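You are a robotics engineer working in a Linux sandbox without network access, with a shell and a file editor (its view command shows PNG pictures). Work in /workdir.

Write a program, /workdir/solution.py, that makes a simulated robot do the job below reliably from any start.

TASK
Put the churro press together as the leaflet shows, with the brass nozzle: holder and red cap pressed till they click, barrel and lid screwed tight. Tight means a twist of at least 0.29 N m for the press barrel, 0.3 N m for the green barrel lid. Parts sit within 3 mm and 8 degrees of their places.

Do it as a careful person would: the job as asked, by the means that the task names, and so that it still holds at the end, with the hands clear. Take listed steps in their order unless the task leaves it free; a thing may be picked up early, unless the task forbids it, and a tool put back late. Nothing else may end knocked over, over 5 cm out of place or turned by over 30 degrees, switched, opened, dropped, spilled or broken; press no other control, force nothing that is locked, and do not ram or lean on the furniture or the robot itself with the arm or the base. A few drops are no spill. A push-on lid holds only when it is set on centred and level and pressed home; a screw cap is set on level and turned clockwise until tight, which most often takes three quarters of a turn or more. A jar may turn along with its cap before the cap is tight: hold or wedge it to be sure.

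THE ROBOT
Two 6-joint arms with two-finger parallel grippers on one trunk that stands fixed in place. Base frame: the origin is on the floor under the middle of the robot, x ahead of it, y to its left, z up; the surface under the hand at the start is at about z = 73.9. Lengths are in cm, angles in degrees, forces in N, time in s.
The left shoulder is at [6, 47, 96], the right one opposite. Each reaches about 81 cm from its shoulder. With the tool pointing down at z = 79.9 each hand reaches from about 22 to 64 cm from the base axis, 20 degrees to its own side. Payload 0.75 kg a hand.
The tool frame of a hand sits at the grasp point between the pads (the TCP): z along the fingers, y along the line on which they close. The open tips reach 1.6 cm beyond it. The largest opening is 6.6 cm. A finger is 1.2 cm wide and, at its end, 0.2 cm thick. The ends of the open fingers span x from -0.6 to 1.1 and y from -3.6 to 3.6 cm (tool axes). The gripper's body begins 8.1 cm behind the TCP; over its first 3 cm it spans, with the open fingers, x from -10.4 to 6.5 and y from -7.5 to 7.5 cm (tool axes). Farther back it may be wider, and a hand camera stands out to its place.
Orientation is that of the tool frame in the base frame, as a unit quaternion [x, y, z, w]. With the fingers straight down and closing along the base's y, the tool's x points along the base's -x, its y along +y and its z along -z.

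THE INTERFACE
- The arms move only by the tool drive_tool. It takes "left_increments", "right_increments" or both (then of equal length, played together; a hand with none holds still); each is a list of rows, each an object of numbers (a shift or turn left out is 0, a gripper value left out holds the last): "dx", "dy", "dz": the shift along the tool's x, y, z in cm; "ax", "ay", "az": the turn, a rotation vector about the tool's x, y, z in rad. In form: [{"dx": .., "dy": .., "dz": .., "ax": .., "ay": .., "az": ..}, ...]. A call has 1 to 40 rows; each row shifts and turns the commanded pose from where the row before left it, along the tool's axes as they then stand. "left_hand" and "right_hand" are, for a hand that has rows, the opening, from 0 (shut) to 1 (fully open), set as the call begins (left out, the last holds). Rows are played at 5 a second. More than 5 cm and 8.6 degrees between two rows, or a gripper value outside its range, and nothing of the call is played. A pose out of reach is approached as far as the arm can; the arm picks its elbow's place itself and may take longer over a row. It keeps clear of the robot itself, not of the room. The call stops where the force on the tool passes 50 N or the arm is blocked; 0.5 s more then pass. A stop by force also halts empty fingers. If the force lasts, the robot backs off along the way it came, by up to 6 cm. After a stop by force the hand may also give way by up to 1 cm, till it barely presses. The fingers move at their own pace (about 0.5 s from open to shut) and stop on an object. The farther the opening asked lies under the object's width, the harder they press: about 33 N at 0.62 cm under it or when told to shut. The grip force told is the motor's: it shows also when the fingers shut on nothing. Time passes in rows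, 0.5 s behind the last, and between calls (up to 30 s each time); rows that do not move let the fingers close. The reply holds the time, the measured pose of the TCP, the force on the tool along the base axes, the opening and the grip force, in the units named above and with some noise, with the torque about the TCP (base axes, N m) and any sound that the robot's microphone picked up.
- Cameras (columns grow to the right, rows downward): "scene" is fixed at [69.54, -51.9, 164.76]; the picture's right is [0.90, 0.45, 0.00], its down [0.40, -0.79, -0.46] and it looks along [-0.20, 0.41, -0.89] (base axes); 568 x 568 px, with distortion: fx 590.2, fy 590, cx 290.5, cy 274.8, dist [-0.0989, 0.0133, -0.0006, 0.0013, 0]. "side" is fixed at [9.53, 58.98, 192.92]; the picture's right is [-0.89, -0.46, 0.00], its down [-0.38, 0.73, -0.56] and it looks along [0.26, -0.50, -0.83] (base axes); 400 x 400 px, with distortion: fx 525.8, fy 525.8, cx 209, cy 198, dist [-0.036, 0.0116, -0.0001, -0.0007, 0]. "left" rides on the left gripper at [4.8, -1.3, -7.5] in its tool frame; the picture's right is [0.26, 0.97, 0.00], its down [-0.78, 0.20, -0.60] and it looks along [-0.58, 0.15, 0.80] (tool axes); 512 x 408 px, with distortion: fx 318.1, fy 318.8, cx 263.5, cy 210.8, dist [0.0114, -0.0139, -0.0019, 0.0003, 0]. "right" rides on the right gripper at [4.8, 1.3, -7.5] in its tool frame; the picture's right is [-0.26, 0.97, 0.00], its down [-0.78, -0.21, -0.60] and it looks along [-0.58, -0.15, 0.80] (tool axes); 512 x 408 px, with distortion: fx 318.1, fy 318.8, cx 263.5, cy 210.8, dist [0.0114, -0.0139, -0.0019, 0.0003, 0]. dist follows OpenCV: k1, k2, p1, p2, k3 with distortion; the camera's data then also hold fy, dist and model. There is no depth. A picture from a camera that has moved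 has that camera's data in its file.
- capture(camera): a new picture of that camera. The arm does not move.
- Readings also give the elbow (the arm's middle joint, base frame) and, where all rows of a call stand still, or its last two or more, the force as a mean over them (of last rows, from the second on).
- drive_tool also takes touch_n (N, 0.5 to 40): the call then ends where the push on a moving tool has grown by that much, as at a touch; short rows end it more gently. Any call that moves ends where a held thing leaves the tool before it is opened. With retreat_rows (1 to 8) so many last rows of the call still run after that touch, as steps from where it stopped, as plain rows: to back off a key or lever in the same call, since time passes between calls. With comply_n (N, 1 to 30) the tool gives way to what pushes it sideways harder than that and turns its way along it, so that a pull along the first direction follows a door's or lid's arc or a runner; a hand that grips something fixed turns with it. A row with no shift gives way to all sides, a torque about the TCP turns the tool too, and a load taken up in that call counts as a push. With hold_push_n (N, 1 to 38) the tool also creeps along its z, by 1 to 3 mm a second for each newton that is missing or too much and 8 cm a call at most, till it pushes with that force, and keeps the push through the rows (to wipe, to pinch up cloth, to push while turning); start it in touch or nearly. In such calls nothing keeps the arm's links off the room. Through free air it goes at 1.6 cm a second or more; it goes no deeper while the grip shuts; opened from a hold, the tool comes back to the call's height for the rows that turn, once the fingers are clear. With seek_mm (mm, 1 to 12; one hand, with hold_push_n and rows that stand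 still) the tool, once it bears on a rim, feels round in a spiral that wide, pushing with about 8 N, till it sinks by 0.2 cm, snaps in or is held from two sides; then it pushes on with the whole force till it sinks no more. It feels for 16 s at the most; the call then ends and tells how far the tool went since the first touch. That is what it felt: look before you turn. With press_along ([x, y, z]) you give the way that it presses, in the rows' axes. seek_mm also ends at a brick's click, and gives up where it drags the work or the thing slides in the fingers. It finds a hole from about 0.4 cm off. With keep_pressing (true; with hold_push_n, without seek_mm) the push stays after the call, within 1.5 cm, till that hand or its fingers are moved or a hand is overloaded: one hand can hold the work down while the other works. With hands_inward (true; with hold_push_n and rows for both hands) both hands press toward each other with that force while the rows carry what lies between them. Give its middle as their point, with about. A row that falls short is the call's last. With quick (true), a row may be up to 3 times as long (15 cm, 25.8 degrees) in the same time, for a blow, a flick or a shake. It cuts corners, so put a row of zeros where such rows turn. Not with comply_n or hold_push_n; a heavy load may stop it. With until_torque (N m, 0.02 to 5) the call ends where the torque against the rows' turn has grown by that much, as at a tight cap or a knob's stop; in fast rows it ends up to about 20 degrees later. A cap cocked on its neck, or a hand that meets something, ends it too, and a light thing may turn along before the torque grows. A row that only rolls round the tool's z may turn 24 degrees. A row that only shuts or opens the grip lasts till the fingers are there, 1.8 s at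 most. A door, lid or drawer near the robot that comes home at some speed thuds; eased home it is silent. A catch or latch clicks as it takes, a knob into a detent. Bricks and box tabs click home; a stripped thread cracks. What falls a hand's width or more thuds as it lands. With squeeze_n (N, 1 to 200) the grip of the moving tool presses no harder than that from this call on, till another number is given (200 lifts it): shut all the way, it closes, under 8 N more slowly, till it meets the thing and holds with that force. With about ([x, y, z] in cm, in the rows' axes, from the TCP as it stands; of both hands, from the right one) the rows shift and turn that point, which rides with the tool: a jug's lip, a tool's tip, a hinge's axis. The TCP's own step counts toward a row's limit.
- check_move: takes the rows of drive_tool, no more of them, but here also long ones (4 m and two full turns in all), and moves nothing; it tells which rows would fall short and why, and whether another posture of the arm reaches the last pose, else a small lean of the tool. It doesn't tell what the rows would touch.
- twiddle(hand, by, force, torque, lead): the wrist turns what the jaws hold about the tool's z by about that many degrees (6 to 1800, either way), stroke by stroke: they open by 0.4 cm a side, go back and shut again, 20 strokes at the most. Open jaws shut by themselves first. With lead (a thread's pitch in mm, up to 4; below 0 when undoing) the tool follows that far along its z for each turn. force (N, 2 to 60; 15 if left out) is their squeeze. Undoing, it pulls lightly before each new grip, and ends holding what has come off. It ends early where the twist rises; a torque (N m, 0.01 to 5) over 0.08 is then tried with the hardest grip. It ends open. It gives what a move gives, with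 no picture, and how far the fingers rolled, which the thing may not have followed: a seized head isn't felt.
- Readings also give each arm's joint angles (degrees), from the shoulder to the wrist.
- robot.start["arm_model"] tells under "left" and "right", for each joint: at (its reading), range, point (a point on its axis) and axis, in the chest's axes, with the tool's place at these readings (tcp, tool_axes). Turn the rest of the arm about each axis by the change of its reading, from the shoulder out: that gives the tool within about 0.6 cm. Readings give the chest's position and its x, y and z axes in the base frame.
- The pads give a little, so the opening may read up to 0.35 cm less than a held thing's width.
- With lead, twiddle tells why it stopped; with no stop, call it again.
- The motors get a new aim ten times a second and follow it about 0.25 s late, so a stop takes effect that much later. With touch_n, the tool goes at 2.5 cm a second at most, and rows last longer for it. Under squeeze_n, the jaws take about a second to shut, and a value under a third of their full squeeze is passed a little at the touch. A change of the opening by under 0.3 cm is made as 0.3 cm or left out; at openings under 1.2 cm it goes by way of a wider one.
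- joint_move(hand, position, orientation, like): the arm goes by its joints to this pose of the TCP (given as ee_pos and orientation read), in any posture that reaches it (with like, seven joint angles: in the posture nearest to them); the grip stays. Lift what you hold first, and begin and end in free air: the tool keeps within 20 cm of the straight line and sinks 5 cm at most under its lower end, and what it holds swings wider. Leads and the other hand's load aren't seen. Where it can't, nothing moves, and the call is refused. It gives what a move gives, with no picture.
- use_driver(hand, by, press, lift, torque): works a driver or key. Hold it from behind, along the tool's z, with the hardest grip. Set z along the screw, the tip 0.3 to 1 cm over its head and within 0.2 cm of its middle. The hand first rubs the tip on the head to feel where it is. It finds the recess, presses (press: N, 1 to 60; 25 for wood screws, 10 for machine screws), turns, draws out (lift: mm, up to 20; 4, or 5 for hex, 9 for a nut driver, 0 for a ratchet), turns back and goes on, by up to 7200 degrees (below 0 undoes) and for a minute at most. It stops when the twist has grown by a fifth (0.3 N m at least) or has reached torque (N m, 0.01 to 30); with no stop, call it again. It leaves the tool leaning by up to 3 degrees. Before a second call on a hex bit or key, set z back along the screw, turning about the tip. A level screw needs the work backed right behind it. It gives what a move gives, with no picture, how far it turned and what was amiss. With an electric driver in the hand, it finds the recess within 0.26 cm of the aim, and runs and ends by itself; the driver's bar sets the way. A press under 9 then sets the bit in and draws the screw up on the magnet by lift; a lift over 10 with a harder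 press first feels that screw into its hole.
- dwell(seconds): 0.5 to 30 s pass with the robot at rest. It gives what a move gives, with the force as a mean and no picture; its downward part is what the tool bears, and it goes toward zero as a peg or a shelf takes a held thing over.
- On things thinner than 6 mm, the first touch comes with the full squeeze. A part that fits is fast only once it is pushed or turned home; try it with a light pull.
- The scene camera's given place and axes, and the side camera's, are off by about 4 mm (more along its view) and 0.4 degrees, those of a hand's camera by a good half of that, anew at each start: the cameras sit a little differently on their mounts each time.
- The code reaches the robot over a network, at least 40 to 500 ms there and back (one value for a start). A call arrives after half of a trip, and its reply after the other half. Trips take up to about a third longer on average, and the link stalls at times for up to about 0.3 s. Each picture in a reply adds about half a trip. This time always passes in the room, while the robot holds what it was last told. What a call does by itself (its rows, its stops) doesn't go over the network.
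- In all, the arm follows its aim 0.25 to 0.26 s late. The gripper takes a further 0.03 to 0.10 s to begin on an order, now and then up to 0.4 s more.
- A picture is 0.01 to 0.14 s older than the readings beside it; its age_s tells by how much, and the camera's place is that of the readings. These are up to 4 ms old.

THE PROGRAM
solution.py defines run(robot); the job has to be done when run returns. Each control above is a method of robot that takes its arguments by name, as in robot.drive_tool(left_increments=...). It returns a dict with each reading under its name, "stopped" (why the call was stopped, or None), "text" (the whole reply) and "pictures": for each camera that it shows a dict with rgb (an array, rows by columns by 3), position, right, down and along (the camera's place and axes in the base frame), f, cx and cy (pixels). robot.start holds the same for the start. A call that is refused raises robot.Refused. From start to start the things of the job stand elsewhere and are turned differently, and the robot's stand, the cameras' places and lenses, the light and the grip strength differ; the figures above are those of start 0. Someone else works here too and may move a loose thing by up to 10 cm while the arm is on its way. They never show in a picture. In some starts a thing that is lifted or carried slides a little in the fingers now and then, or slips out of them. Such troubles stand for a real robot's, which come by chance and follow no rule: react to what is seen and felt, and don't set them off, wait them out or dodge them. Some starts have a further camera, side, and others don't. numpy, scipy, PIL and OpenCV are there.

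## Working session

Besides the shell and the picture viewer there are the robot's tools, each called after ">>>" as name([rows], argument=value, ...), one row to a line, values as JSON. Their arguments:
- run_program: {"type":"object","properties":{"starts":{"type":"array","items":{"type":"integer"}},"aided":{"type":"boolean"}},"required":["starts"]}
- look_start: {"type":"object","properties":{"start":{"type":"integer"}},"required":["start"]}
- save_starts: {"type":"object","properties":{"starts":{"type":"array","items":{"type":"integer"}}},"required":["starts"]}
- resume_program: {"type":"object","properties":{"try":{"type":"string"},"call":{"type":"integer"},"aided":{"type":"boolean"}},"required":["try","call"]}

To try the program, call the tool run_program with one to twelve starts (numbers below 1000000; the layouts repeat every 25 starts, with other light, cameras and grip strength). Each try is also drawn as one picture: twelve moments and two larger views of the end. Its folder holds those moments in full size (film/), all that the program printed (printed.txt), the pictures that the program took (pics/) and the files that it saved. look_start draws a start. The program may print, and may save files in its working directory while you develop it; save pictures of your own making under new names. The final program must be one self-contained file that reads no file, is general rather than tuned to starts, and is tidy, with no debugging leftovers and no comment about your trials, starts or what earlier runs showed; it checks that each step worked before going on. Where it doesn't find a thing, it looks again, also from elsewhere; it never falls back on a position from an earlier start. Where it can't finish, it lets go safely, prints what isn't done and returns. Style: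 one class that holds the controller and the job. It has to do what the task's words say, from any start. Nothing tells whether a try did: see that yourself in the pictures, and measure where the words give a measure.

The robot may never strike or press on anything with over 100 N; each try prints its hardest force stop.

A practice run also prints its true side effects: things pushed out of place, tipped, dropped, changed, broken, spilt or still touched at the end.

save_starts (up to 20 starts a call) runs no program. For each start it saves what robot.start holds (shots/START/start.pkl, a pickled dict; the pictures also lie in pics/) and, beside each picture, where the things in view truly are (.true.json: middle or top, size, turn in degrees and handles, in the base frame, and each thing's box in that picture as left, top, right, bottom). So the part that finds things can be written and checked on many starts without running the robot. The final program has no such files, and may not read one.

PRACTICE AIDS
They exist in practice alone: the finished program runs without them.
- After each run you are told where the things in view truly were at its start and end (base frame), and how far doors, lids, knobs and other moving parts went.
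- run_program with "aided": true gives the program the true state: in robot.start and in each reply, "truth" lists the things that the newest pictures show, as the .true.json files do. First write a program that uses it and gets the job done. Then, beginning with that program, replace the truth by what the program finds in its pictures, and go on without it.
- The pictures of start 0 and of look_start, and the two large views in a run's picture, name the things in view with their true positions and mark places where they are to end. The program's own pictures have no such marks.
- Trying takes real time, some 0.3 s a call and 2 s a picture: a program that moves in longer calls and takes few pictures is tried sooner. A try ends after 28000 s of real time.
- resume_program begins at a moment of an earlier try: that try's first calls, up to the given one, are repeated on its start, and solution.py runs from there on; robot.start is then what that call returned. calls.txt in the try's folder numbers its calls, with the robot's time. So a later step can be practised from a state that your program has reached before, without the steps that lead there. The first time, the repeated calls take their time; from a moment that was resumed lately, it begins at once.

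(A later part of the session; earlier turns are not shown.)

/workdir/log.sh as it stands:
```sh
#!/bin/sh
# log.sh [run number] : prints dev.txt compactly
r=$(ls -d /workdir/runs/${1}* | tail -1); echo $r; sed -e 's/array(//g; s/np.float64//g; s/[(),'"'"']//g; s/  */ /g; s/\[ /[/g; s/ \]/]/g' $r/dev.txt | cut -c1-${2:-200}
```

```bash
cd /workdir && ./log.sh 068_start219 170 | grep -v "drag\| place " | head -70
```

```text
/workdir/runs/068_start219
[3 1641s] load plunger 0.19 0.45 [-2.14 -0.09 2.67] [-0.14 -13.06 0.02] off [-0.48 -0.11 2.45] tilt 9 23
[3 1641s] load plunger 0.45 0.65 [-2.53 -0.3 5.65] [1.65 -27.52 -0.41] off [-0.04 0.33 0.02] tilt 23 23
[3 1641s] SETBACK the plunger has slid far in the fingers
[7 1648s] load plunger 0.62 0.64 [0.04 -0.05 -0.] [0.01 0.05 -0.] off [-0.08 0.27 -0.03] tilt 23 23
[9 1683s] load plunger 0.6 0.58 [0.12 0.1 -0.02] [-0.54 0.65 -0.] off [-0.01 0.29 -0.08] tilt 1 2
[58 1798s] find stand [0.48 0.6] off [-0.11 0.12 0.09] tilt 0 0
[58 1798s] find left_tray [0.54 0.66] off [-0.36 0.22 0.22] tilt 1 0
[58 1798s] find right_tray [0.79 0.71] off [0.05 0.23 0.] tilt 0 0
[58 1798s] find lid [0.7 0.57] off [0.06 0.18 0.18] tilt 1 0
[58 1798s] find disc [0.76 0.65] off [0.01 0.26 0.29] tilt 1 0
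[58 1798s] find cap [0.58 0.62] [0.37 0.39] off [-0.07 0.19 0.11] tilt 0 0
[58 1798s] find plunger [0.34 0.43] [0.28 0.28] off [-0.01 0.1 0.13] tilt 0 0
[58 1798s] find steel_nozzle [0.65 0.47] off [-0.29 0.24 0.14] tilt 0 0
[64 1840s] sight stand 0.6 0.54 0.4 [-0.02 0.06 -0.11] off [-0.11 0.19 -0.02] tilt 0 0
[71 1858s] sight stand 0.59 0.54 0.48 [0.05 -0. -0.03] off [-0.06 0.19 -0.04] tilt 0 0
[71 1858s] CHECKPOINT plunger
[79 1873s] sight plunger 0.65 0.39 0.48 [0.02 0.06 -0.09] off [0. 0.16 0.04] tilt 0 0
[79 1873s] TAKE plunger right 10.0 3.0 0.92
[85 1888s] width 1.05 32.9 [-0.07 -0.07 -0.05]
[87 1890s] load plunger 0.57 0.62 [-0.07 -0.06 -0.03] [0.06 0.17 0.] off [0.01 0.17 0.04] tilt 0 0
[90 1896s] load plunger 0.51 0.52 [-0. 0.02 -0.01] [-0.03 -0.05 -0.] off [-0.11 0.29 0.03] tilt 0 0
[90 1896s] lineup 0.6 39 [0. 0.01]
[105 1919s] lower 0.08 believed [0.05 -0.05 11.3] [-0.02 -0.16] [0.1 -0.1 1.9] true [-0. -0.08 11.2] 82.0 1
[116 1941s] lean plunger 0.48 0.21 10.87
[116 1941s] inspect plunger 3 0.48 0.41 [-0.05 -0.04 0.07] [-0.29 -0.12] true [0. 0.02 11.1] 82.0 0
```

```bash
cd /workdir && ./log.sh 056_start105 170 | grep -E "plunger|lower|lineup|heard|SETBACK" | sed -n '/CHECKPOINT plunger/,$p' | grep -v " place " | head -40; grep -h "TAKE plunger" runs/0[456]*/dev.txt | awk '{print $5,$6}' | sort | uniq -c
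```

```text
[646 1262s] CHECKPOINT plunger
[651 1272s] sight plunger 0.59 0.32 0.57 [-0.01 0.07 -0.03] off [-0.25 -0.67 -0.02] tilt 0 0
[651 1272s] TAKE plunger right 20.0 3.0 1.23
[665 1294s] load plunger 0.63 0.62 [-0.05 0.02 0.] [0.36 -0.24 0.] off [-0.22 -0.59 -0.05] tilt 0 1
[668 1302s] load plunger 0.56 0.56 [-0.06 -0.04 -0.01] [0.02 0.2 -0.] off [-0.21 -0.39 0.04] tilt 0 1
[668 1302s] lineup 0.0 0 [0. 0.]
[682 1321s] lower 9.29 believed [0.16 0.46 20.52] [-0.74 -1.59] [1.2 0.7 12.5] true [-0.2 0. 20.4] 49.0 4
[684 1323s] load plunger 0.48 0.68 [0.79 0.07 0.09] [-0.76 5.79 -0.03] off [0.08 -0.01 -0.42] tilt 6 6
[684 1323s] lineup 0.78 31 [-0.05 -0.04]
[693 1335s] lower 8.99 believed [0.01 0.3 20.23] [-0.6 -1.04] [-1.6 -1.4 11.6] true [-0.4 -0.3 20.5] 48.0 1
[695 1337s] load plunger 0.65 0.7 [0.45 -0.03 -0.15] [0.19 2.64 0.] off [0.1 -0.06 -0.45] tilt 3 3
[695 1337s] lineup 0.8 19 [0.02 -0.08]
[707 1351s] lower 8.93 believed [0.23 0.42 20.17] [-0.82 -1.56] [-0.5 0.1 10.7] true [-0.3 -0.3 20.5] 49.0 2
[709 1353s] load plunger 0.65 0.67 [0.43 -0.04 -0.17] [0.22 2.75 0.] off [0.09 0.09 -0.42] tilt 3 4
[709 1353s] lineup 0.78 17 [0.04 -0.01]
[723 1370s] lower 8.82 believed [0.45 0.81 20.08] [-1.12 -1.68] [3.6 2.3 14.4] true [-0.3 -0.1 20.4] 50.0 3
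[725 1372s] load plunger 0.45 0.57 [0.26 0.06 -0.68] [-0.07 1.7 -0.01] off [0.03 -0.02 -0.01] tilt 2 5
[725 1372s] lineup 0.0 0 [0. 0.]
[738 1389s] lower 9.31 believed [-0.11 0.42 20.55] [-0.75 -1.41] [-1.6 -1.7 14.5] true [-0.6 -0.2 20.5] 51.0 3
[740 1391s] load plunger 0.67 0.67 [0.19 0.03 -0.05] [-0.09 0.63 -0.] off [0.14 -0.03 -0.08] tilt 1 6
[740 1391s] lineup 0.68 9 [0.02 -0.]
[753 1406s] lower 9.2 believed [0.34 0.57 20.45] [-0.98 -1.69] [2.1 4.5 12.1] true [-0.1 -0.2 20.4] 51.0 5
[755 1408s] load plunger 0.55 0.7 [0.13 -0.19 -0.07] [0.95 0.99 0.] off [0.11 0.08 -0.08] tilt 1 7
[755 1408s] lineup 0.0 0 [0. 0.]
[764 1420s] lower 9.18 believed [0.12 0.93 20.43] [-0.86 -1.86] [0.3 -0.8 9.3] true [-0.5 0.1 20.4] 51.0 7
[766 1422s] load plunger 0.51 0.61 [-0.02 0.01 -0.04] [-0.11 0.48 0.] off [0.28 0.25 -0.07] tilt 1 9
[766 1422s] lineup 0.0 0 [0. 0.]
[779 1438s] lower 9.28 believed [0.07 0.33 20.52] [-0.74 -1.39] [3.1 3.7 13.4] true [-0.6 -0.5 20.5] 51.0 8
[781 1440s] load plunger 0.5 0.59 [-0.26 0.12 0.07] [-0.15 -0.97 0.] off [0.29 0.47 0.01] tilt 1 10
[781 1440s] lineup 0.0 0 [0. 0.]
[794 1456s] lower 9.32 believed [0.45 0.72 20.56] [-0.86 -1.52] [1.7 1.1 12.8] true [-0.2 -0.4 20.5] 51.0 10
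[795 1458s] SETBACK the plunger doesnt go in
[799 1463s] load plunger 0.53 0.65 [-0.13 -0.14 0.1] [0.61 -1.41 0.] off [0.38 0.54 -0.07] tilt 2 12
[801 1500s] load plunger 0.5 0.56 [-0.19 0.07 0.04] [-0.31 -0.54 0.] off [0.92 -0.64 -0.04] tilt 1 13
[850 1617s] find plunger [0.35 0.44] [0.25 0.25] off [-0.15 -0.4 0.17] tilt 0 0
[863 1672s] CHECKPOINT plunger
[869 1684s] sight plunger 0.6 0.35 0.59 [-0.05 0.06 -0.08] off [-0.22 -0.33 0.09] tilt 0 0
[869 1684s] TAKE plunger right 10.0 3.0 0.92
[877 1700s] load plunger 0.58 0.59 [0.09 -0.07 -0.] [0.65 0.08 -0.] off [-0.31 -0.36 0.03] tilt 1 1
[880 1706s] load plunger 0.56 0.56 [-0.08 0.04 0.01] [0.07 -0.05 -0.] off [-0.19 -0.39 -0.01] tilt 0 0
     13 right 10.0
      2 right 110.0
     14 right 20.0
      3 right 30.0
      1 right 40.0
      1 right 60.0
```

```bash
cd /workdir && cat final.sh && ./final.sh && python -c "import ast;ast.parse(open('solution.py').read())" && diff final_v1.py solution.py
```

```text
#!/bin/sh
# builds the tidy program
cd /workdir
(cat src/[0-8]*.py | grep -v -E '^\s*self\.p\(|# dev$'; printf '\n\ndef run(robot):\n    ChurroPress(robot).run()\n') > solution.py
python3 -m py_compile solution.py && wc -l solution.py && awk '{ if (length>m) m=length } END {print "longest", m}' solution.py
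python3 -m pyflakes solution.py 2>/dev/null
1677 solution.py
longest 120
```

```bash
cd /workdir && diff final_v1.py solution.py; cp solution.py final_v2.py
```

```text
diff: final_v1.py: No such file or directory
```

```bash
cd /workdir && sed -n 1,420p solution.py
```

```text
"""Puts the churro press together. Lengths are in cm, angles in radians, poses are 4x4 matrices."""
import contextlib
import itertools
from collections import namedtuple
from types import SimpleNamespace

import cv2
import numpy as np
from scipy.spatial.transform import Rotation

DEG = np.pi / 180
X, Y, Z = np.eye(3)
HANDS = ("left", "right")
OTHER = {"left": "right", "right": "left"}
SIDE = {"left": 1, "right": -1}

# The arm: link lengths, joint ranges, and the band of friction within which a joint doesn't follow its motor.
UPPER_ARM, FOREARM, WRIST_TO_TCP, FULL_OPENING = np.array([5.955, 0, 30]), 30.0, 19.975, 6.6
JOINT_LOW = np.array([-170, -100, 17, -165, -100, -168]) * DEG
JOINT_HIGH = np.array([170, 66, 170, 165, 121, 168]) * DEG
FRICTION_BAND = np.array([0.3, 0.7, 0.4, 0.13, 0.14, 0.35]) * DEG
LEAST_STEP = np.array([0.04, 0.04, 0.06, 0.12, 0.1, 0.25]) * DEG
DROOP = np.array([0, 0.145, 0.1, 0.8, 0.9, 0]) * DEG  # for each N m of the arm's weight
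STIFFNESS = np.array([100, 250, 250, 50, 50, 50])  # N m for each radian

# Spread of what is calibrated for each arm: joint offsets, the camera's shift and turn on its mount,
# the shoulder's shift and lean, and the sag of three links for each N m.
ERROR_SPREAD = np.r_[[2.5 * DEG] * 6, [0.25] * 3, [0.3 * DEG] * 3, [0.06] * 3, [0.1 * DEG] * 2, [0.1 * DEG] * 3]

TIGHT, FIRM = 0.3, 0.7  # N m: the twist that the task asks for, and the twist at which screwing ends.
TRAY_FLOOR = 0.6
TRIES = 6
SITE = (30.6, -2.5)  # With the stand's middle here, both hands reach the press from straight above.

# The leaflet's steps. A part is centred on another, so high over the table. So far above its seat it first meets the
# press, and so far above it it is let go. It is gripped where it has this width, with the fingertips at this level.
Step = namedtuple("Step", "on height entry rest width tips")
STEPS = dict(
    pan=Step("stand", 1.62, 0.75, 0, 2.1, 0.9),
    holder=Step("stand", 6.87, 1.83, 0.9, 4.8, 2.0),
    nozzle=Step("holder", 6.42, 3.85, 0, 3.6, 4.0),
    seal=Step("holder", 10.25, 0.87, 0.45, 0.45, 0.47),
    barrel=Step("holder", 9.0, 2.15, 0.68, 4.9, 8.5),
    plunger=Step("barrel", 11.12, 9.4, 0.1, 1.2, 9.6),
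    lid=Step("barrel", 19.28, 5.55, 0.62, 5.75, 0.25),
    disc=Step("plunger", 22.25, 2.6, 0.15, 5.5, 0.25),
    cap=Step("plunger", 23.95, 0.9, 0.25, 2.15, 0.25))
PRESSED, SCREWED = ("holder", "cap"), ("barrel", "lid")


def unit(v):
    v = np.asarray(v, float)
    return v / np.maximum(np.linalg.norm(v, axis=-1, keepdims=True), 1e-12)


def rotation(vector):
    return cv2.Rodrigues(np.asarray(vector, float))[0]


def rotation_vector(matrix):
    return Rotation.from_matrix(matrix).as_rotvec()


def turn_onto(a, b):
    """The least rotation that takes the unit vector a to b."""
    axis = np.cross(a, b)
    return rotation(unit(axis if np.linalg.norm(axis) > 1e-9 else np.cross(a, [0.6, 0.8, 0.01])) * angle_between(a, b))


def angle_between(a, b):
    return np.arctan2(np.linalg.norm(np.cross(a, b)), np.dot(a, b))


def wrap(angle):
    return (angle + np.pi) % (2 * np.pi) - np.pi


def heading(angle):
    return np.array([np.cos(angle), np.sin(angle), 0])


def direction_waves(angle):
    """Four numbers for an edge's direction. Their products with those of another edge sum highest if it is parallel."""
    return [wave(n * angle) for n in (2, 4) for wave in (np.cos, np.sin)]


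def frame(position=(0, 0, 0), axes=np.eye(3)):
    pose = np.eye(4)
    pose[:3, :3], pose[:3, 3] = axes, position
    return pose


def inverse(pose):
    return frame(-pose[:3, :3].T @ pose[:3, 3], pose[:3, :3].T)


def carry(pose, points):
    return np.asarray(points, float) @ pose[:3, :3].T + pose[:3, 3]


def shifted(pose, shift):
    return frame(pose[:3, 3] + shift, pose[:3, :3])


def backed(pose, distance):
    """A tool's pose, drawn back along its fingers."""
    return shifted(pose, -distance * pose[:3, 2])


def spun(pose, angle):
    return pose @ frame(axes=rotation(Z * angle))


def yaw_of(pose):
    return np.arctan2(pose[1, 0] - pose[0, 1], pose[0, 0] + pose[1, 1])


def tool_axes(yaw, lean=0.0, toward=None):
    """Fingers down, the camera looking toward yaw; then the fingers lean toward the given heading."""
    toward = yaw if toward is None else toward
    return rotation(np.cross(heading(toward), Z) * lean) @ rotation(Z * yaw) @ np.diag([-1.0, 1, -1])


class Setback(Exception):
    """A step didn't go as planned."""


# ---------------------------------------------------------------------- shapes

def solid(profile, hidden=(), centre=(0, 0), half=(0, 0)):
    """A profile of (radius, height) points, counter-clockwise, swept round a rectangle or, by default, an axis.

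    The hidden points close the profile, but aren't looked for in pictures. The solid holds a raster of the
    distance to its surface, and pieces of edge: their places, directions, two faces' normals, and sharpness.
    """
    outline = np.array(list(profile) + list(hidden), float)
    low, high = np.array([0, outline[:, 1].min()]) - 1, outline.max(0) + 1
    filled = np.zeros(np.ceil((high - low) / 0.02).astype(int)[::-1], np.uint8)
    mirrored = np.where((outline == 0) & [True, False], -1, outline)
    cv2.fillPoly(filled, [np.round((mirrored - low) / 0.02).astype(np.int32)], 1)
    raster = 0.02 * (cv2.distanceTransform(1 - filled, cv2.DIST_L2, 5) - cv2.distanceTransform(filled, cv2.DIST_L2, 5))

    pitch = max(0.22, 0.03 * np.hypot(*half))
    steps = int(np.ceil(outline[:, 0].max() * np.pi / 2 / pitch))
    sides = unit(np.roll(outline, -1, 0) - outline) @ [[0, -1], [1, 0]]
    rows = []

    def piece(base, angle, point, direction, one, two):
        place = np.r_[centre + base, point[1]] + point[0] * heading(angle)
        rows.append(np.r_[place, direction, one, two, one @ two < 0.85])

    def normal(side, angle):
        return sides[side, 0] * heading(angle) + sides[side, 1] * Z

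    corners = np.array([(1, 1), (-1, 1), (-1, -1), (1, -1)]) * half
    for quarter, i in itertools.product(range(4), range(len(profile))):
        start, corner, before = quarter * np.pi / 2, corners[quarter], corners[quarter - 1]
        straight, bent = int(np.linalg.norm(corner - before) / pitch), round(outline[i, 0] * np.pi / 2 / pitch)
        stations = [(before + (corner - before) * (k + 0.5) / straight, start) for k in range(straight)]
        stations += [(corner, start + np.pi / 2 * (k + 0.5) / bent) for k in range(bent)]
        for base, angle in stations if outline[i, 0] > 0 else ():
            piece(base, angle, outline[i], heading(angle + np.pi / 2), normal(i - 1, angle), normal(i, angle))
        if i + 1 < len(profile) and sides[i, 0] > 0.3:
            run, facet = outline[i + 1] - outline[i], np.pi / 2 / steps
            count = round(np.linalg.norm(run) / pitch)
            for k, j in itertools.product(range(steps), range(count)):
                angle = start + (k + 0.5) * facet
                piece(corner, angle, outline[i] + run * (j + 0.5) / count, unit(run[0] * heading(angle) + run[1] * Z),
                      normal(i, angle - facet / 2), normal(i, angle + facet / 2))
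    return SimpleNamespace(centre=np.array(centre, float), half=np.array(half, float), low=low, high=high,
                           raster=raster, edges=np.array(rows).reshape(-1, 13))


def box(x, y, z, seen=True):
    """A box between the given bounds."""
    upper, lower = [(0.1, z[0]), (0.1, z[1])], [(0, z[1]), (0, z[0])]
    return solid(*((upper, lower) if seen else ((), upper + lower)), centre=(np.mean(x), np.mean(y)),
                 half=(np.ptp(x) / 2 - 0.1, np.ptp(y) / 2 - 0.1))


def distance_to(solids, points):
    """The signed distance of points from the solids, in their frame."""
    distance = np.full(points.shape[:-1], np.inf)
    for s in solids:
        flat = np.maximum(np.abs(points[..., :2] - s.centre) - s.half, 0)
        radius, height = np.hypot(flat[..., 0], flat[..., 1]), points[..., 2]
        r, z = np.minimum(radius, s.high[0] - 0.04), np.clip(height, s.low[1], s.high[1] - 0.04)
        near = s.raster[((z - s.low[1]) / 0.02 + 0.5).astype(int), ((r - s.low[0]) / 0.02 + 0.5).astype(int)]
        beyond = np.hypot(radius - r, height - z)
        distance = np.minimum(distance, near + np.where(beyond > 0, np.hypot(beyond + 0.7, 0.7) - 0.99, 0))
    return distance


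def shape(*solids, colour=None, above=-np.inf, turns=1, lying=None):
    """A thing made of solids. Its colour, log(R/G) and log(B/G), shows above some height; turns tells how many
    headings of it look different in a search; lying is the tilt, in degrees, at which it lies on its side."""
    edges = np.vstack([s.edges[distance_to([o for o in solids if o is not s], s.edges[:, :3]) > -0.05] for s in solids])
    inside = (edges[:, :3] - 0.2 * unit(edges[:, 6:9] + edges[:, 9:12]))[edges[:, 2] > above]
    middle = (edges[:, :3].min(0) + edges[:, :3].max(0)) / 2
    return SimpleNamespace(solids=solids, edges=edges, spots=few(inside, 24), middle=middle, colour=colour, turns=turns,
                           lying=lying, height=2 * middle[2], size=np.linalg.norm(edges[:, :3] - middle, axis=1).max())


def few(rows, count):
    """At most so many of the rows, picked evenly."""
    return rows if len(rows) <= count else rows[(np.arange(count) * 0.618034 % 1 * len(rows)).astype(int)]


def grid(*spans):
    return np.stack(np.meshgrid(*spans, indexing="ij"), -1).reshape(-1, len(spans))


def press_parts():
    """The things on the table. Each frame lies in the thing's underside, the stand's on the axis of its ring."""
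    red, green, blue, steel = (0.95, -0.4), (-0.3, -0.3), (-0.22, 0.12), (0.07, -0.17)
    nozzle = solid([(0.8, 0), (1.1, 1), (1.1, 3.85), (1.8, 3.85), (1.8, 4.7), (1.2, 4.7)],
                   [(1.2, 4.3), (0, 4.3), (0, 0)])

    def tray(length):
        return solid([(1, 0), (1, 1.2)], [(0.5, 1.2), (0.5, TRAY_FLOOR), (0, TRAY_FLOOR), (0, 0)],
                     half=(10, length / 2 - 1))

    return dict(
        stand=shape(
            solid([(1.7, 0.4), (1.7, 1.45), (1.5, 1.62)], [(0, 1.62), (0, 0.4)], (1.02, 0), (6.8, 5.3)),
            solid([(3.73, 6.65), (3.73, 8.7), (2.48, 8.7), (2.48, 6.65)]),
            box((-6.2, 4.6), (4.58, 5.3), (1.6, 2.35)), box((-6.2, 4.6), (-5.3, -4.58), (1.6, 2.35)),
            box((4.1, 4.6), (-4.7, 4.7), (1.6, 2.35)),
            box((5.2, 8.3), (-1.95, 1.95), (1.5, 7.8), seen=False), box((3.3, 6), (-1.6, 1.6), (6.6, 7.8), seen=False),
            colour=green, turns=48),
        left_tray=shape(tray(27), box((-6, 8), (-9.5, -3.5), (0.5, 4.6)), colour=blue, turns=72),
        right_tray=shape(tray(29), colour=blue, turns=72),
        pan=shape(
            solid([(0.8, 0.05), (0.8, 1.5), (0.62, 1.5)], [(0.62, 0.2), (0, 0.2), (0, 0)], (0, 0), (4.2, 3.7)),
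            box((-8.6, -5.15), (-1, 1), (0.35, 2.72)), colour=steel, turns=40),
        barrel=shape(
            solid([(2.5, 0), (2.83, 0), (2.83, 2.3), (2.45, 2.7), (2.45, 11.5), (2.15, 11.5)],
                  [(2.15, 2.3), (2.5, 2.3)]), colour=steel, lying=92.5),
        lid=shape(
            solid([(2.5, 0), (2.87, 0), (2.87, 1.4), (2.6, 1.7), (1.1, 1.7), (1.1, 2.1), (0.67, 2.1)],
                  [(0.67, 1.3), (2.5, 1.3)]), colour=green),
        disc=shape(solid([(2.55, 0), (2.8, 0.3), (2.8, 1.2), (2.4, 1.55), (0.45, 1.6)], [(0.45, 0)]),
                   colour=(0.25, -0.22)),
        seal=shape(solid([(2.35, 0), (2.35, 0.9), (1.9, 0.9), (1.9, 0)]), colour=red),
        cap=shape(solid([(0.4, 0), (1.1, 0), (1.1, 1.15), (1.01, 1.32), (0.55, 1.6)], [(0, 1.6), (0, 1), (0.4, 1)]),
                  colour=red, lying=90),
        holder=shape(
            solid([(2.4, 0), (2.4, 3.4), (1.35, 3.4), (1.2, 3.25)], [(1.2, 0)]),
            box((-0.5, 0.5), (2.3, 3.6), (0.9, 1.7)), box((-0.5, 0.5), (-3.6, -2.3), (0.9, 1.7)),
            colour=steel, turns=24, lying=90),
        plunger=shape(
            solid([(2.05, 0), (2.05, 1.3), (0.9, 1.3), (0.6, 1.8), (0.6, 11.3), (0.4, 11.3), (0.4, 13.7)],
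                  [(0, 13.7), (0, 0)]), colour=steel, lying=97.6),
        steel_nozzle=shape(nozzle, colour=steel, above=4.5),
        nozzle=shape(nozzle, colour=(0.27, -0.68), above=4.5, lying=76),
        leaflet=shape(box((-0.3, 12), (-25, 25), (-5, 29))),
        platform=shape(box((-20, 17.5), (-60, 60), (0, 8.5))))


def finger_corners(opening):
    """The corners of the two fingers' hulls in the tool's frame."""
    corners = np.array([(x, y, 1.6) for x in (-0.1, 1.1) for y in (0, 0.25)]
                       + [(x, y, -5.3) for x in (-3.4, 2.6) for y in (0.4, 2.4)]) + opening / 2 * Y
    return corners, corners * [1, -1, 1]


def hand_balls(hand, opening):
    """Rows of x, y, z and radius, in the tool's frame, that cover the fingers, the palm, the camera and the wrist."""
    fingers = np.array([(1 - s) * ((1 - t) * c[i] + t * c[i + 2]) + s * ((1 - t) * c[i + 4] + t * c[i + 6])
                        for c in finger_corners(opening) for i in (0, 1)
                        for s in np.linspace(0, 1, 8) ** 1.5 for t in (0, 0.5, 1)])
    return np.vstack([np.c_[fingers, np.zeros(len(fingers))],
                      grid([-2.2, 1.4], np.array([-1, 1]) * (opening / 2 + 1.4), [-6.7], [1.3]),
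                      grid([-2.5, 0, 2.5], np.linspace(-6.5, 6.5, 7), [-9.2], [1.2]),
                      grid([-9, -7, -5], [-2, 0, 2], [-9.6, -12], [1.5]),
                      grid([0], [0], [-14, -17, -20], [4.5]), [[4.8, -1.3 * SIDE[hand], -8.3, 2.8]]])


class ChurroPress:
    """The controller of both arms, the sight, and the job."""

    def __init__(self, robot):
        self.robot, self.state = robot, robot.start
        self.shoulder = {h: np.array(robot.start["arm_model"][h]["point"][1]) + 96 * Z for h in HANDS}
        self.error = {h: np.zeros(len(ERROR_SPREAD)) for h in HANDS}
        self.aim = {h: self.reading(h) for h in HANDS}
        self.bias, self.band = {h: np.zeros(6) for h in HANDS}, {h: FRICTION_BAND for h in HANDS}
        self.table, self.cloud, self.views, self.matches = 74.0, None, [], []
        self.parts, self.things, self.held = press_parts(), {}, {h: None for h in HANDS}
        self.done, self.doubted, self.clicks = [], [], 0

    # ------------------------------------------------------------------ kinematics

    def links(self, hand, q):
        """The tool's pose, and each joint's axis and a point on it."""
        turn, point, axes, points = np.eye(3), self.shoulder[hand], [], []
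        reaches = (0 * Z, UPPER_ARM, 0 * Z, FOREARM * Z, 0 * Z, WRIST_TO_TCP * Z)
        for angle, axis, reach in zip(q, (Z, Y, Y, Z, Y, Z), reaches):
            axes.append(turn @ axis)
            points.append(point)
            turn = turn @ rotation(axis * angle)
            point = point + turn @ reach
        return frame(point, turn), np.array(axes), np.array(points)

    def forward(self, hand, q):
        return self.links(hand, q)[0]

    def solve(self, hand, pose, near):
        """Joint angles for a pose, unwrapped to lie next to the given ones; an overstretched elbow is straight."""
        x, y, z = pose[:3, 3] - WRIST_TO_TCP * pose[:3, 2] - self.shoulder[hand]
        upper, crook = np.linalg.norm(UPPER_ARM), np.arctan2(UPPER_ARM[0], UPPER_ARM[2])
        bend = np.arccos(np.clip((x * x + y * y + z * z - upper ** 2 - FOREARM ** 2) / (2 * upper * FOREARM), -1, 1))
        waist = np.arctan2(y, x)
        pitch = np.arctan2(np.hypot(x, y), z) - np.arctan2(FOREARM * np.sin(bend), upper + FOREARM * np.cos(bend))
        rest = rotation(-Y * (pitch + bend)) @ rotation(-Z * waist) @ pose[:3, :3]
        wrist = np.array([np.arctan2(rest[1, 2], rest[0, 2]), np.arccos(np.clip(rest[2, 2], -1, 1)),
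                          np.arctan2(rest[2, 1], -rest[2, 0])])
        if abs(wrap(wrist[0] - near[3])) > np.pi / 2:
            wrist = wrist * [1, -1, 1] + [np.pi, 0, np.pi]
        return near + wrap(np.r_[waist, pitch - crook, bend + crook, wrist] - near)

    def joints(self, hand):
        angles, mirror = np.array(self.state[hand + "_joint angles"]) * DEG, -SIDE[hand]
        return angles[[0, 1, 3, 4, 5, 6]] * [mirror, 1, 1, mirror, 1, mirror]

    def reading(self, hand):
        return frame(self.state[hand + "_ee_pos"], Rotation.from_quat(self.state[hand + "_orientation"]).as_matrix())

    def weight_torques(self, hand, q):
        """The torque, in N m, that the arm's own weight puts on each joint."""
        pose, axes, points = self.links(hand, q)
        places = np.array([0.3 * points[1] + 0.7 * points[2], (points[2] + points[4]) / 2, points[4] + 8 * pose[:3, 2]])
        masses = np.triu([[0.8, 0.9, 1.0]] * 4)[[3, 0, 1, 2, 2, 3]]
        levers = masses @ places - masses.sum(1)[:, None] * points
        return 0.098 * (levers[:, 0] * axes[:, 1] - levers[:, 1] * axes[:, 0])

    def correction(self, hand, q, error=None):
        """The transform that takes the tool's pose as the motors tell it to its true pose."""
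        error = self.error[hand] if error is None else error
        sag = error[[17, 17, 18, 19, 19, 19]] * self.weight_torques(hand, q)
        lean = rotation([error[15], error[16], 0])
        mount = frame(self.shoulder[hand] - lean @ self.shoulder[hand] + error[12:15], lean)
        return mount @ self.forward(hand, q + error[:6] + sag) @ inverse(self.forward(hand, q))

    def tool(self, hand):
        """The tool's true pose."""
        return self.correction(hand, self.joints(hand)) @ self.reading(hand)

    def motor_angles(self, hand, pose, near):
        """The joint readings at which the tool truly has this pose."""
        q = self.solve(hand, pose, near + self.error[hand][:6]) - self.error[hand][:6]
        return self.solve(hand, inverse(self.correction(hand, q)) @ pose, q)

    @staticmethod
    def joint_margin(q):
        """How far the joints are from their limits and from a straight wrist."""
        return min(np.min(q - JOINT_LOW), np.min(JOINT_HIGH - q), q[4] - 8 * DEG)

    def posture(self, hand, pose):
        """Joint angles for a pose, with the wrist bent the usual way."""
        q = self.solve(hand, pose, np.zeros(6))
        q = q if q[4] > 0 else wrap(q * [1, 1, 1, 1, -1, 1] + [0, 0, 0, np.pi, 0, np.pi])
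        return q - self.error[hand][:6]

    def reaches(self, hand, pose, margin=0.0):
        return self.joint_margin(self.posture(hand, pose)) > margin

    # ------------------------------------------------------------------ motion

    def call(self, name, **arguments):
        try:
            reply = getattr(self.robot, name)(**arguments)
        except self.robot.Refused as refusal:
            raise Setback(f"the robot refused a call: {refusal}") from None
        if "left_ee_pos" in reply:
            self.state = reply
        sounds = [line for line in reply["text"].splitlines() if line.startswith("heard")]
        self.clicks += sum("snap" in sound or "click" in sound for sound in sounds)
        return reply

    def aim_anew(self):
        """Aims the motors at where the arms are, so that the commanded poses, from which rows count, are known."""
        for hand in HANDS:
            q, self.bias[hand] = self.joints(hand), np.zeros(6)
            aim = self.forward(hand, q + self.holding_lead(hand, q, 0 * Z))
            position, orientation = aim[:3, 3].tolist(), Rotation.from_matrix(aim[:3, :3]).as_quat().tolist()
            with contextlib.suppress(Setback):
                self.call("joint_move", hand=hand, position=position, orientation=orientation,
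                          like=list(self.state[hand + "_joint angles"]))
                self.aim[hand] = aim

    def drive(self, hand, aims, **options):
        """Plays one row for each commanded pose. A stop, or a row that falls short, is a setback."""
        for first in range(0, len(aims), 40):
            poses = [self.aim[hand], *aims[first:first + 40]]
            steps = [inverse(a) @ b for a, b in zip(poses, poses[1:])]
            numbers = np.array([np.r_[step[:3, 3], rotation_vector(step[:3, :3])] for step in steps]).round(6).tolist()
            rows = [dict(zip(("dx", "dy", "dz", "ax", "ay", "az"), row)) for row in numbers]
            reply = self.call("drive_tool", **{hand + "_increments": rows}, **options)
            if reply["stopped"] or "out of reach" in reply["text"]:
                self.aim = {h: self.reading(h) for h in HANDS}
                self.aim_anew()
                raise Setback(f"the {hand} arm {reply['stopped'] or 'fell short'}")
            self.aim[hand] = poses[-1]

    def line(self, hand, goal, speed, start=None):
        """Joint angles along a straight way to the goal, rolling the way round that the wrist allows."""
        start, near = (self.tool(hand), self.joints(hand)) if start is None else (start, self.posture(hand, start))
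        lean = rotation_vector(turn_onto(start[:3, 2], goal[:3, 2]))
        roll = rotation_vector((rotation(lean) @ start[:3, :3]).T @ goal[:3, :3])[2]
        shift = goal[:3, 3] - start[:3, 3]
        for spin in (roll, roll - np.copysign(2 * np.pi, roll)):
            count = max(np.linalg.norm(shift) / (0.2 * speed), np.hypot(np.linalg.norm(lean), spin) / (7 * DEG), 1)
            path = [near]
            for s in np.linspace(0, 1, int(np.ceil(count)) + 1)[1:]:
                axes = rotation(lean * s) @ start[:3, :3] @ rotation(Z * spin * s)
                path.append(self.motor_angles(hand, frame(start[:3, 3] + shift * s, axes), path[-1]))
            if min(self.joint_margin(q) for q in path[1:]) > min(-2.5 * DEG, self.joint_margin(near) - DEG):
                return path[1:]
        raise Setback(f"the {hand} arm can't reach {goal[:3, 3].round(1)}")
```

>>> run_program(starts=[213,215,222,209,233])

```text
start 213: the program ran to its end; ended at 1836 s after 990 calls; force stops 0; side effects: none; picture: runs/069_start213/film.png
truly, at the start (base frame, cm): green press stand middle [45.8, 3.5, 78.2], turned -103.0 degrees; drip pan middle [59.1, 31.5, 75.9], turned 0.0 degrees; brass star nozzle middle [58.9, 20.9, 77.0], turned -90.0 degrees; red seal ring middle [47.9, 37.0, 74.9], turned 19.0 degrees; plunger middle [63.3, -22.3, 81.3], turned 106.0 degrees; wooden palm disc middle [62.8, -31.9, 75.3], turned 147.0 degrees; nozzle holder middle [49.1, -13.6, 76.2], turned -89.0 degrees; press barrel middle [61.9, -13.9, 77.5], turned 147.0 degrees; green barrel lid middle [49.5, -25.1, 75.5], turned -26.0 degrees; red end cap middle [41.1, -17.7, 74.7], turned -30.0 degrees; plain steel nozzle middle [50.9, 20.9, 77.0], turned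 -90.0 degrees; plunger tray middle [54.9, -22.9, 74.5], turned -89.0 degrees; nozzle tray middle [53.9, 27.4, 76.2], turned -90.0 degrees
truly, at the end (base frame, cm): green press stand middle [30.5, -2.5, 78.2], turned -91.0 degrees; drip pan middle [26.7, -2.3, 76.9], turned -92.0 degrees; brass star nozzle middle [29.6, -2.5, 82.6], turned -121.0 degrees; red seal ring middle [29.5, -2.5, 84.5], turned -1.0 degrees; plunger middle [29.5, -2.4, 91.8], turned 151.0 degrees; wooden palm disc middle [29.5, -2.4, 96.9], turned -170.0 degrees; nozzle holder middle [29.5, -2.4, 82.4], turned -93.0 degrees; press barrel middle [29.5, -2.4, 88.6], turned 170.0 degrees; green barrel lid middle [29.5, -2.4, 94.2], turned -5.0 degrees; red end cap middle [29.5, -2.4, 98.6], turned 14.0 degrees; plain steel nozzle middle [50.9, 20.9, 77.0], turned -90.0 degrees; nozzle tray middle [53.9, 27.4, 76.2], turned -90.0 degrees; plunger tray middle [54.9, -23.0, 74.5], turned -89.0 degrees
truly, parts that move: front door knob turns from 0 (shut) to 55 (open) degrees: -0 at the start, -0 to -0 on the way, -0 at the end; front door latch bolt slides from 0 (shut) to 13 (open) mm: -0 at the start, -0 to -0 on the way, -0 at the end
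Setback with the barrel: the barrel isn't where it was.
The barrel is screwed tight with 0.78 N m.
The lid is screwed tight with 0.77 N m.

start 215: the program ran to its end; ended at 1889 s after 987 calls; force stops 0; side effects: none; picture: runs/069_start215/film.png
truly, at the start (base frame, cm): green press stand middle [53.9, -8.2, 78.1], turned 95.0 degrees; drip pan middle [59.7, 23.3, 75.7], turned -98.0 degrees; brass star nozzle middle [61.0, 9.7, 76.9], turned -98.0 degrees; red seal ring middle [50.5, 19.5, 74.8], turned -98.0 degrees; plunger middle [55.1, -33.3, 81.2], turned 18.0 degrees; wooden palm disc middle [51.8, -42.6, 75.1], turned -92.0 degrees; nozzle holder middle [47.7, -22.8, 76.0], turned -94.0 degrees; press barrel middle [58.7, -23.5, 80.1], turned -94.0 degrees; green barrel lid middle [47.1, -31.8, 75.4], turned -94.0 degrees; red end cap middle [43.0, -37.7, 75.1], turned 171.0 degrees; plunger tray middle [52.6, -32.6, 74.3], turned -94.0 degrees; plain steel nozzle middle [53.1, 10.8, 76.9], turned -98.0 degrees; nozzle tray middle [57.0, 16.8, 76.0], turned -98.0 degrees; red napkin middle [59.5, -61.6, 76.2], its own corners [[51.6, -54.7, 73.8], [51.6, -65.2, 73.8], [58.7, -71.2, 71.6], [70.9, -54.8, 73.8]], 29% lying open
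truly, at the end (base frame, cm): green press stand middle [30.7, -2.7, 78.1], turned 91.0 degrees; drip pan middle [34.5, -2.8, 76.7], turned 91.0 degrees; brass star nozzle middle [31.8, -2.7, 82.5], turned -99.0 degrees; red seal ring middle [31.7, -2.8, 84.4], turned -114.0 degrees; plunger middle [31.7, -2.6, 91.7], turned 63.0 degrees; wooden palm disc middle [31.7, -2.6, 96.8], turned -57.0 degrees; nozzle holder middle [31.7, -2.7, 82.2], turned -91.0 degrees; press barrel middle [31.7, -2.7, 88.4], turned 157.0 degrees; green barrel lid middle [31.7, -2.7, 94.0], turned -69.0 degrees; red end cap middle [31.7, -2.6, 98.5], turned 153.0 degrees; plunger tray middle [52.6, -32.6, 74.3], turned -94.0 degrees; plain steel nozzle middle [53.1, 10.8, 76.9], turned -98.0 degrees
The barrel is screwed tight with 0.77 N m.
The lid is screwed tight with 0.83 N m.

start 222: the program ran to its end; ended at 1051 s after 469 calls; force stops 0; side effects: none; picture: runs/069_start222/film.png
truly, at the start (base frame, cm): green press stand middle [49.3, 13.4, 79.3], turned -81.0 degrees; drip pan middle [48.7, 44.2, 77.0], turned -88.0 degrees; brass star nozzle middle [56.8, 30.6, 78.0], turned 49.0 degrees; red seal ring middle [40.3, 38.8, 76.0], turned -88.0 degrees; plunger middle [54.5, -13.4, 82.4], turned -33.0 degrees; wooden palm disc middle [58.0, -20.4, 76.4], turned -81.0 degrees; nozzle holder middle [41.8, -3.4, 77.3], turned 53.0 degrees; press barrel middle [52.8, -7.7, 78.3], turned -120.0 degrees; green barrel lid middle [46.2, -15.9, 76.6], turned 78.0 degrees; red end cap middle [44.0, -25.8, 76.4], turned 178.0 degrees; plain steel nozzle middle [44.4, 30.8, 78.1], turned -88.0 degrees; nozzle tray middle [47.2, 37.3, 77.3], turned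 -88.0 degrees; red napkin middle [59.7, -40.9, 77.5], its own corners [[51.1, -34.9, 75.0], [52.2, -45.3, 75.0], [59.9, -50.5, 72.8], [70.3, -32.9, 75.1]], 29% lying open
truly, at the end (base frame, cm): green press stand middle [29.6, -4.5, 79.3], turned -89.0 degrees; drip pan middle [25.7, -4.5, 78.0], turned -90.0 degrees; brass star nozzle middle [28.5, -4.5, 83.7], turned -10.0 degrees; red seal ring middle [28.4, -4.5, 85.6], turned -74.0 degrees; plunger middle [54.5, -13.5, 82.4], turned -33.0 degrees; wooden palm disc middle [58.0, -20.3, 76.4], turned -81.0 degrees; nozzle holder middle [28.6, -4.5, 83.5], turned 92.0 degrees; press barrel middle [52.9, -7.8, 78.3], turned -120.0 degrees; green barrel lid middle [46.2, -15.9, 76.6], turned 78.0 degrees; red end cap middle [44.0, -25.8, 76.4], turned 178.0 degrees; plain steel nozzle middle [44.4, 30.8, 78.1], turned -88.0 degrees; nozzle tray middle [47.2, 37.3, 77.3], turned -88.0 degrees; red napkin middle [59.7, -40.9, 77.5], its own corners [[51.1, -34.9, 75.0], [52.2, -45.3, 75.0], [59.9, -50.5, 72.8], [70.3, -32.9, 75.1]], 29% lying open
truly, parts that move: front door knob turns from 0 (shut) to 55 (open) degrees: -0 at the start, -0 to -0 on the way, -0 at the end; front door latch bolt slides from 0 (shut) to 13 (open) mm: -0 at the start, -0 to -0 on the way, -0 at the end
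Setback with the holder: the right arm stopped in row 1 (right hand): the held thing left the tool; the commanded pose is now the measured one.
Setback with the barrel: the right arm has no clear way to [29.1 -5.4 91.8].
Setback with the barrel: the right arm has no clear way to [ 29.2 -25.4  86.7].
Setback with the barrel: the right arm has no clear way to [ 29.2 -25.4  86.7].
Setback with the barrel: the right arm has no clear way to [ 29.3 -25.4  86.7].
Setback with the barrel: the right arm has no clear way to [ 29.3 -25.4  86.7].
Setback with the barrel: the right arm has no clear way to [ 29.3 -25.4  86.7].
Not done: barrel, plunger, lid, disc, cap; the barrel failed 6 times.

start 209: the program ran to its end; ended at 1453 s after 892 calls; force stops 0; side effects: none; picture: runs/069_start209/film.png
truly, at the start (base frame, cm): green press stand middle [53.8, -4.7, 78.1], turned -85.0 degrees; drip pan middle [54.2, 26.0, 75.8], turned -88.0 degrees; brass star nozzle middle [43.4, 26.8, 76.7], turned -34.0 degrees; red seal ring middle [45.9, 20.6, 74.8], turned -88.0 degrees; plunger middle [57.6, -30.6, 81.2], turned -140.0 degrees; wooden palm disc middle [57.2, -42.6, 75.2], turned -1.0 degrees; nozzle holder middle [48.1, -22.4, 76.1], turned -87.0 degrees; press barrel middle [59.1, -21.9, 80.1], turned -87.0 degrees; green barrel lid middle [48.6, -31.4, 75.4], turned -87.0 degrees; red end cap middle [50.8, -37.7, 75.2], turned 154.0 degrees; plain steel nozzle middle [49.9, 12.5, 76.9], turned -88.0 degrees; plunger tray middle [54.1, -31.6, 74.4], turned -87.0 degrees; nozzle tray middle [52.7, 19.1, 76.1], turned -88.0 degrees
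truly, at the end (base frame, cm): green press stand middle [31.8, -2.9, 78.1], turned -89.0 degrees; drip pan middle [28.0, -3.0, 76.8], turned -90.0 degrees; brass star nozzle middle [30.9, -3.0, 82.6], turned -65.0 degrees; red seal ring middle [30.9, -3.0, 84.4], turned -73.0 degrees; plunger middle [31.0, -2.9, 91.8], turned -96.0 degrees; wooden palm disc middle [31.1, -2.9, 96.8], turned -45.0 degrees; nozzle holder middle [30.8, -2.9, 82.3], turned -91.0 degrees; press barrel middle [30.9, -2.9, 88.5], turned -179.0 degrees; green barrel lid middle [30.9, -2.9, 94.1], turned -55.0 degrees; red end cap middle [31.1, -2.9, 98.5], turned 50.0 degrees; plunger tray middle [54.1, -31.6, 74.4], turned -87.0 degrees; plain steel nozzle middle [49.9, 12.5, 76.9], turned -88.0 degrees; nozzle tray middle [52.7, 19.1, 76.1], turned -88.0 degrees; small teal t-shirt middle [61.6, 45.1, 77.6], its own corners (two of the hem, then the upper outer ends) [[55.0, 44.8, 74.3], [59.6, 45.2, 74.3], [65.1, 36.3, 75.0], [56.6, 50.0, 74.3]], the middle of its top edge [70.7, 43.2, 74.3], 18% lying open
The barrel is screwed tight with 0.85 N m.
The lid is screwed tight with 0.57 N m.

start 233: the program ran to its end; ended at 2590 s after 1552 calls; force stops 0; side effects: none; picture: runs/069_start233/film.png
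truly, at the start (base frame, cm): green press stand middle [47.8, 3.8, 79.0], turned 73.0 degrees; drip pan middle [59.1, 34.1, 76.7], turned -96.0 degrees; brass star nozzle middle [61.6, 25.1, 77.7], turned 113.0 degrees; red seal ring middle [50.1, 30.0, 75.7], turned -96.0 degrees; plunger middle [59.2, -21.9, 82.1], turned -95.0 degrees; wooden palm disc middle [54.3, -30.1, 76.1], turned -131.0 degrees; nozzle holder middle [49.0, -12.0, 77.0], turned -95.0 degrees; press barrel middle [60.9, -13.7, 78.2], turned -143.0 degrees; green barrel lid middle [49.8, -20.9, 76.3], turned -104.0 degrees; red end cap middle [40.1, -21.8, 75.5], turned 115.0 degrees; plain steel nozzle middle [53.0, 21.4, 77.8], turned -96.0 degrees; plunger tray middle [53.7, -21.9, 75.3], turned -95.0 degrees; nozzle tray middle [56.7, 27.6, 77.0], turned -96.0 degrees
truly, at the end (base frame, cm): green press stand middle [30.4, -3.2, 79.0], turned 82.0 degrees; drip pan middle [34.1, -3.9, 77.7], turned 82.0 degrees; brass star nozzle middle [31.5, -3.4, 83.4], turned 58.0 degrees; red seal ring middle [31.4, -3.4, 85.3], turned -104.0 degrees; plunger middle [31.5, -3.3, 92.6], turned -59.0 degrees; wooden palm disc middle [31.5, -3.3, 97.7], turned -72.0 degrees; nozzle holder middle [31.4, -3.4, 83.2], turned -99.0 degrees; press barrel middle [31.4, -3.4, 89.4], turned 172.0 degrees; green barrel lid middle [31.4, -3.4, 95.0], turned -88.0 degrees; red end cap middle [31.5, -3.3, 99.4], turned -88.0 degrees; plain steel nozzle middle [53.0, 21.4, 77.8], turned -96.0 degrees; plunger tray middle [53.7, -21.9, 75.3], turned -95.0 degrees; nozzle tray middle [56.7, 27.6, 77.0], turned -96.0 degrees
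Setback with the pan: the stand doesn't get to its site.
Setback with the pan: the pan doesn't go in.
Setback with the barrel: the barrel isn't where it was.
The barrel is screwed tight with 0.79 N m.
The lid is screwed tight with 0.83 N m.
```

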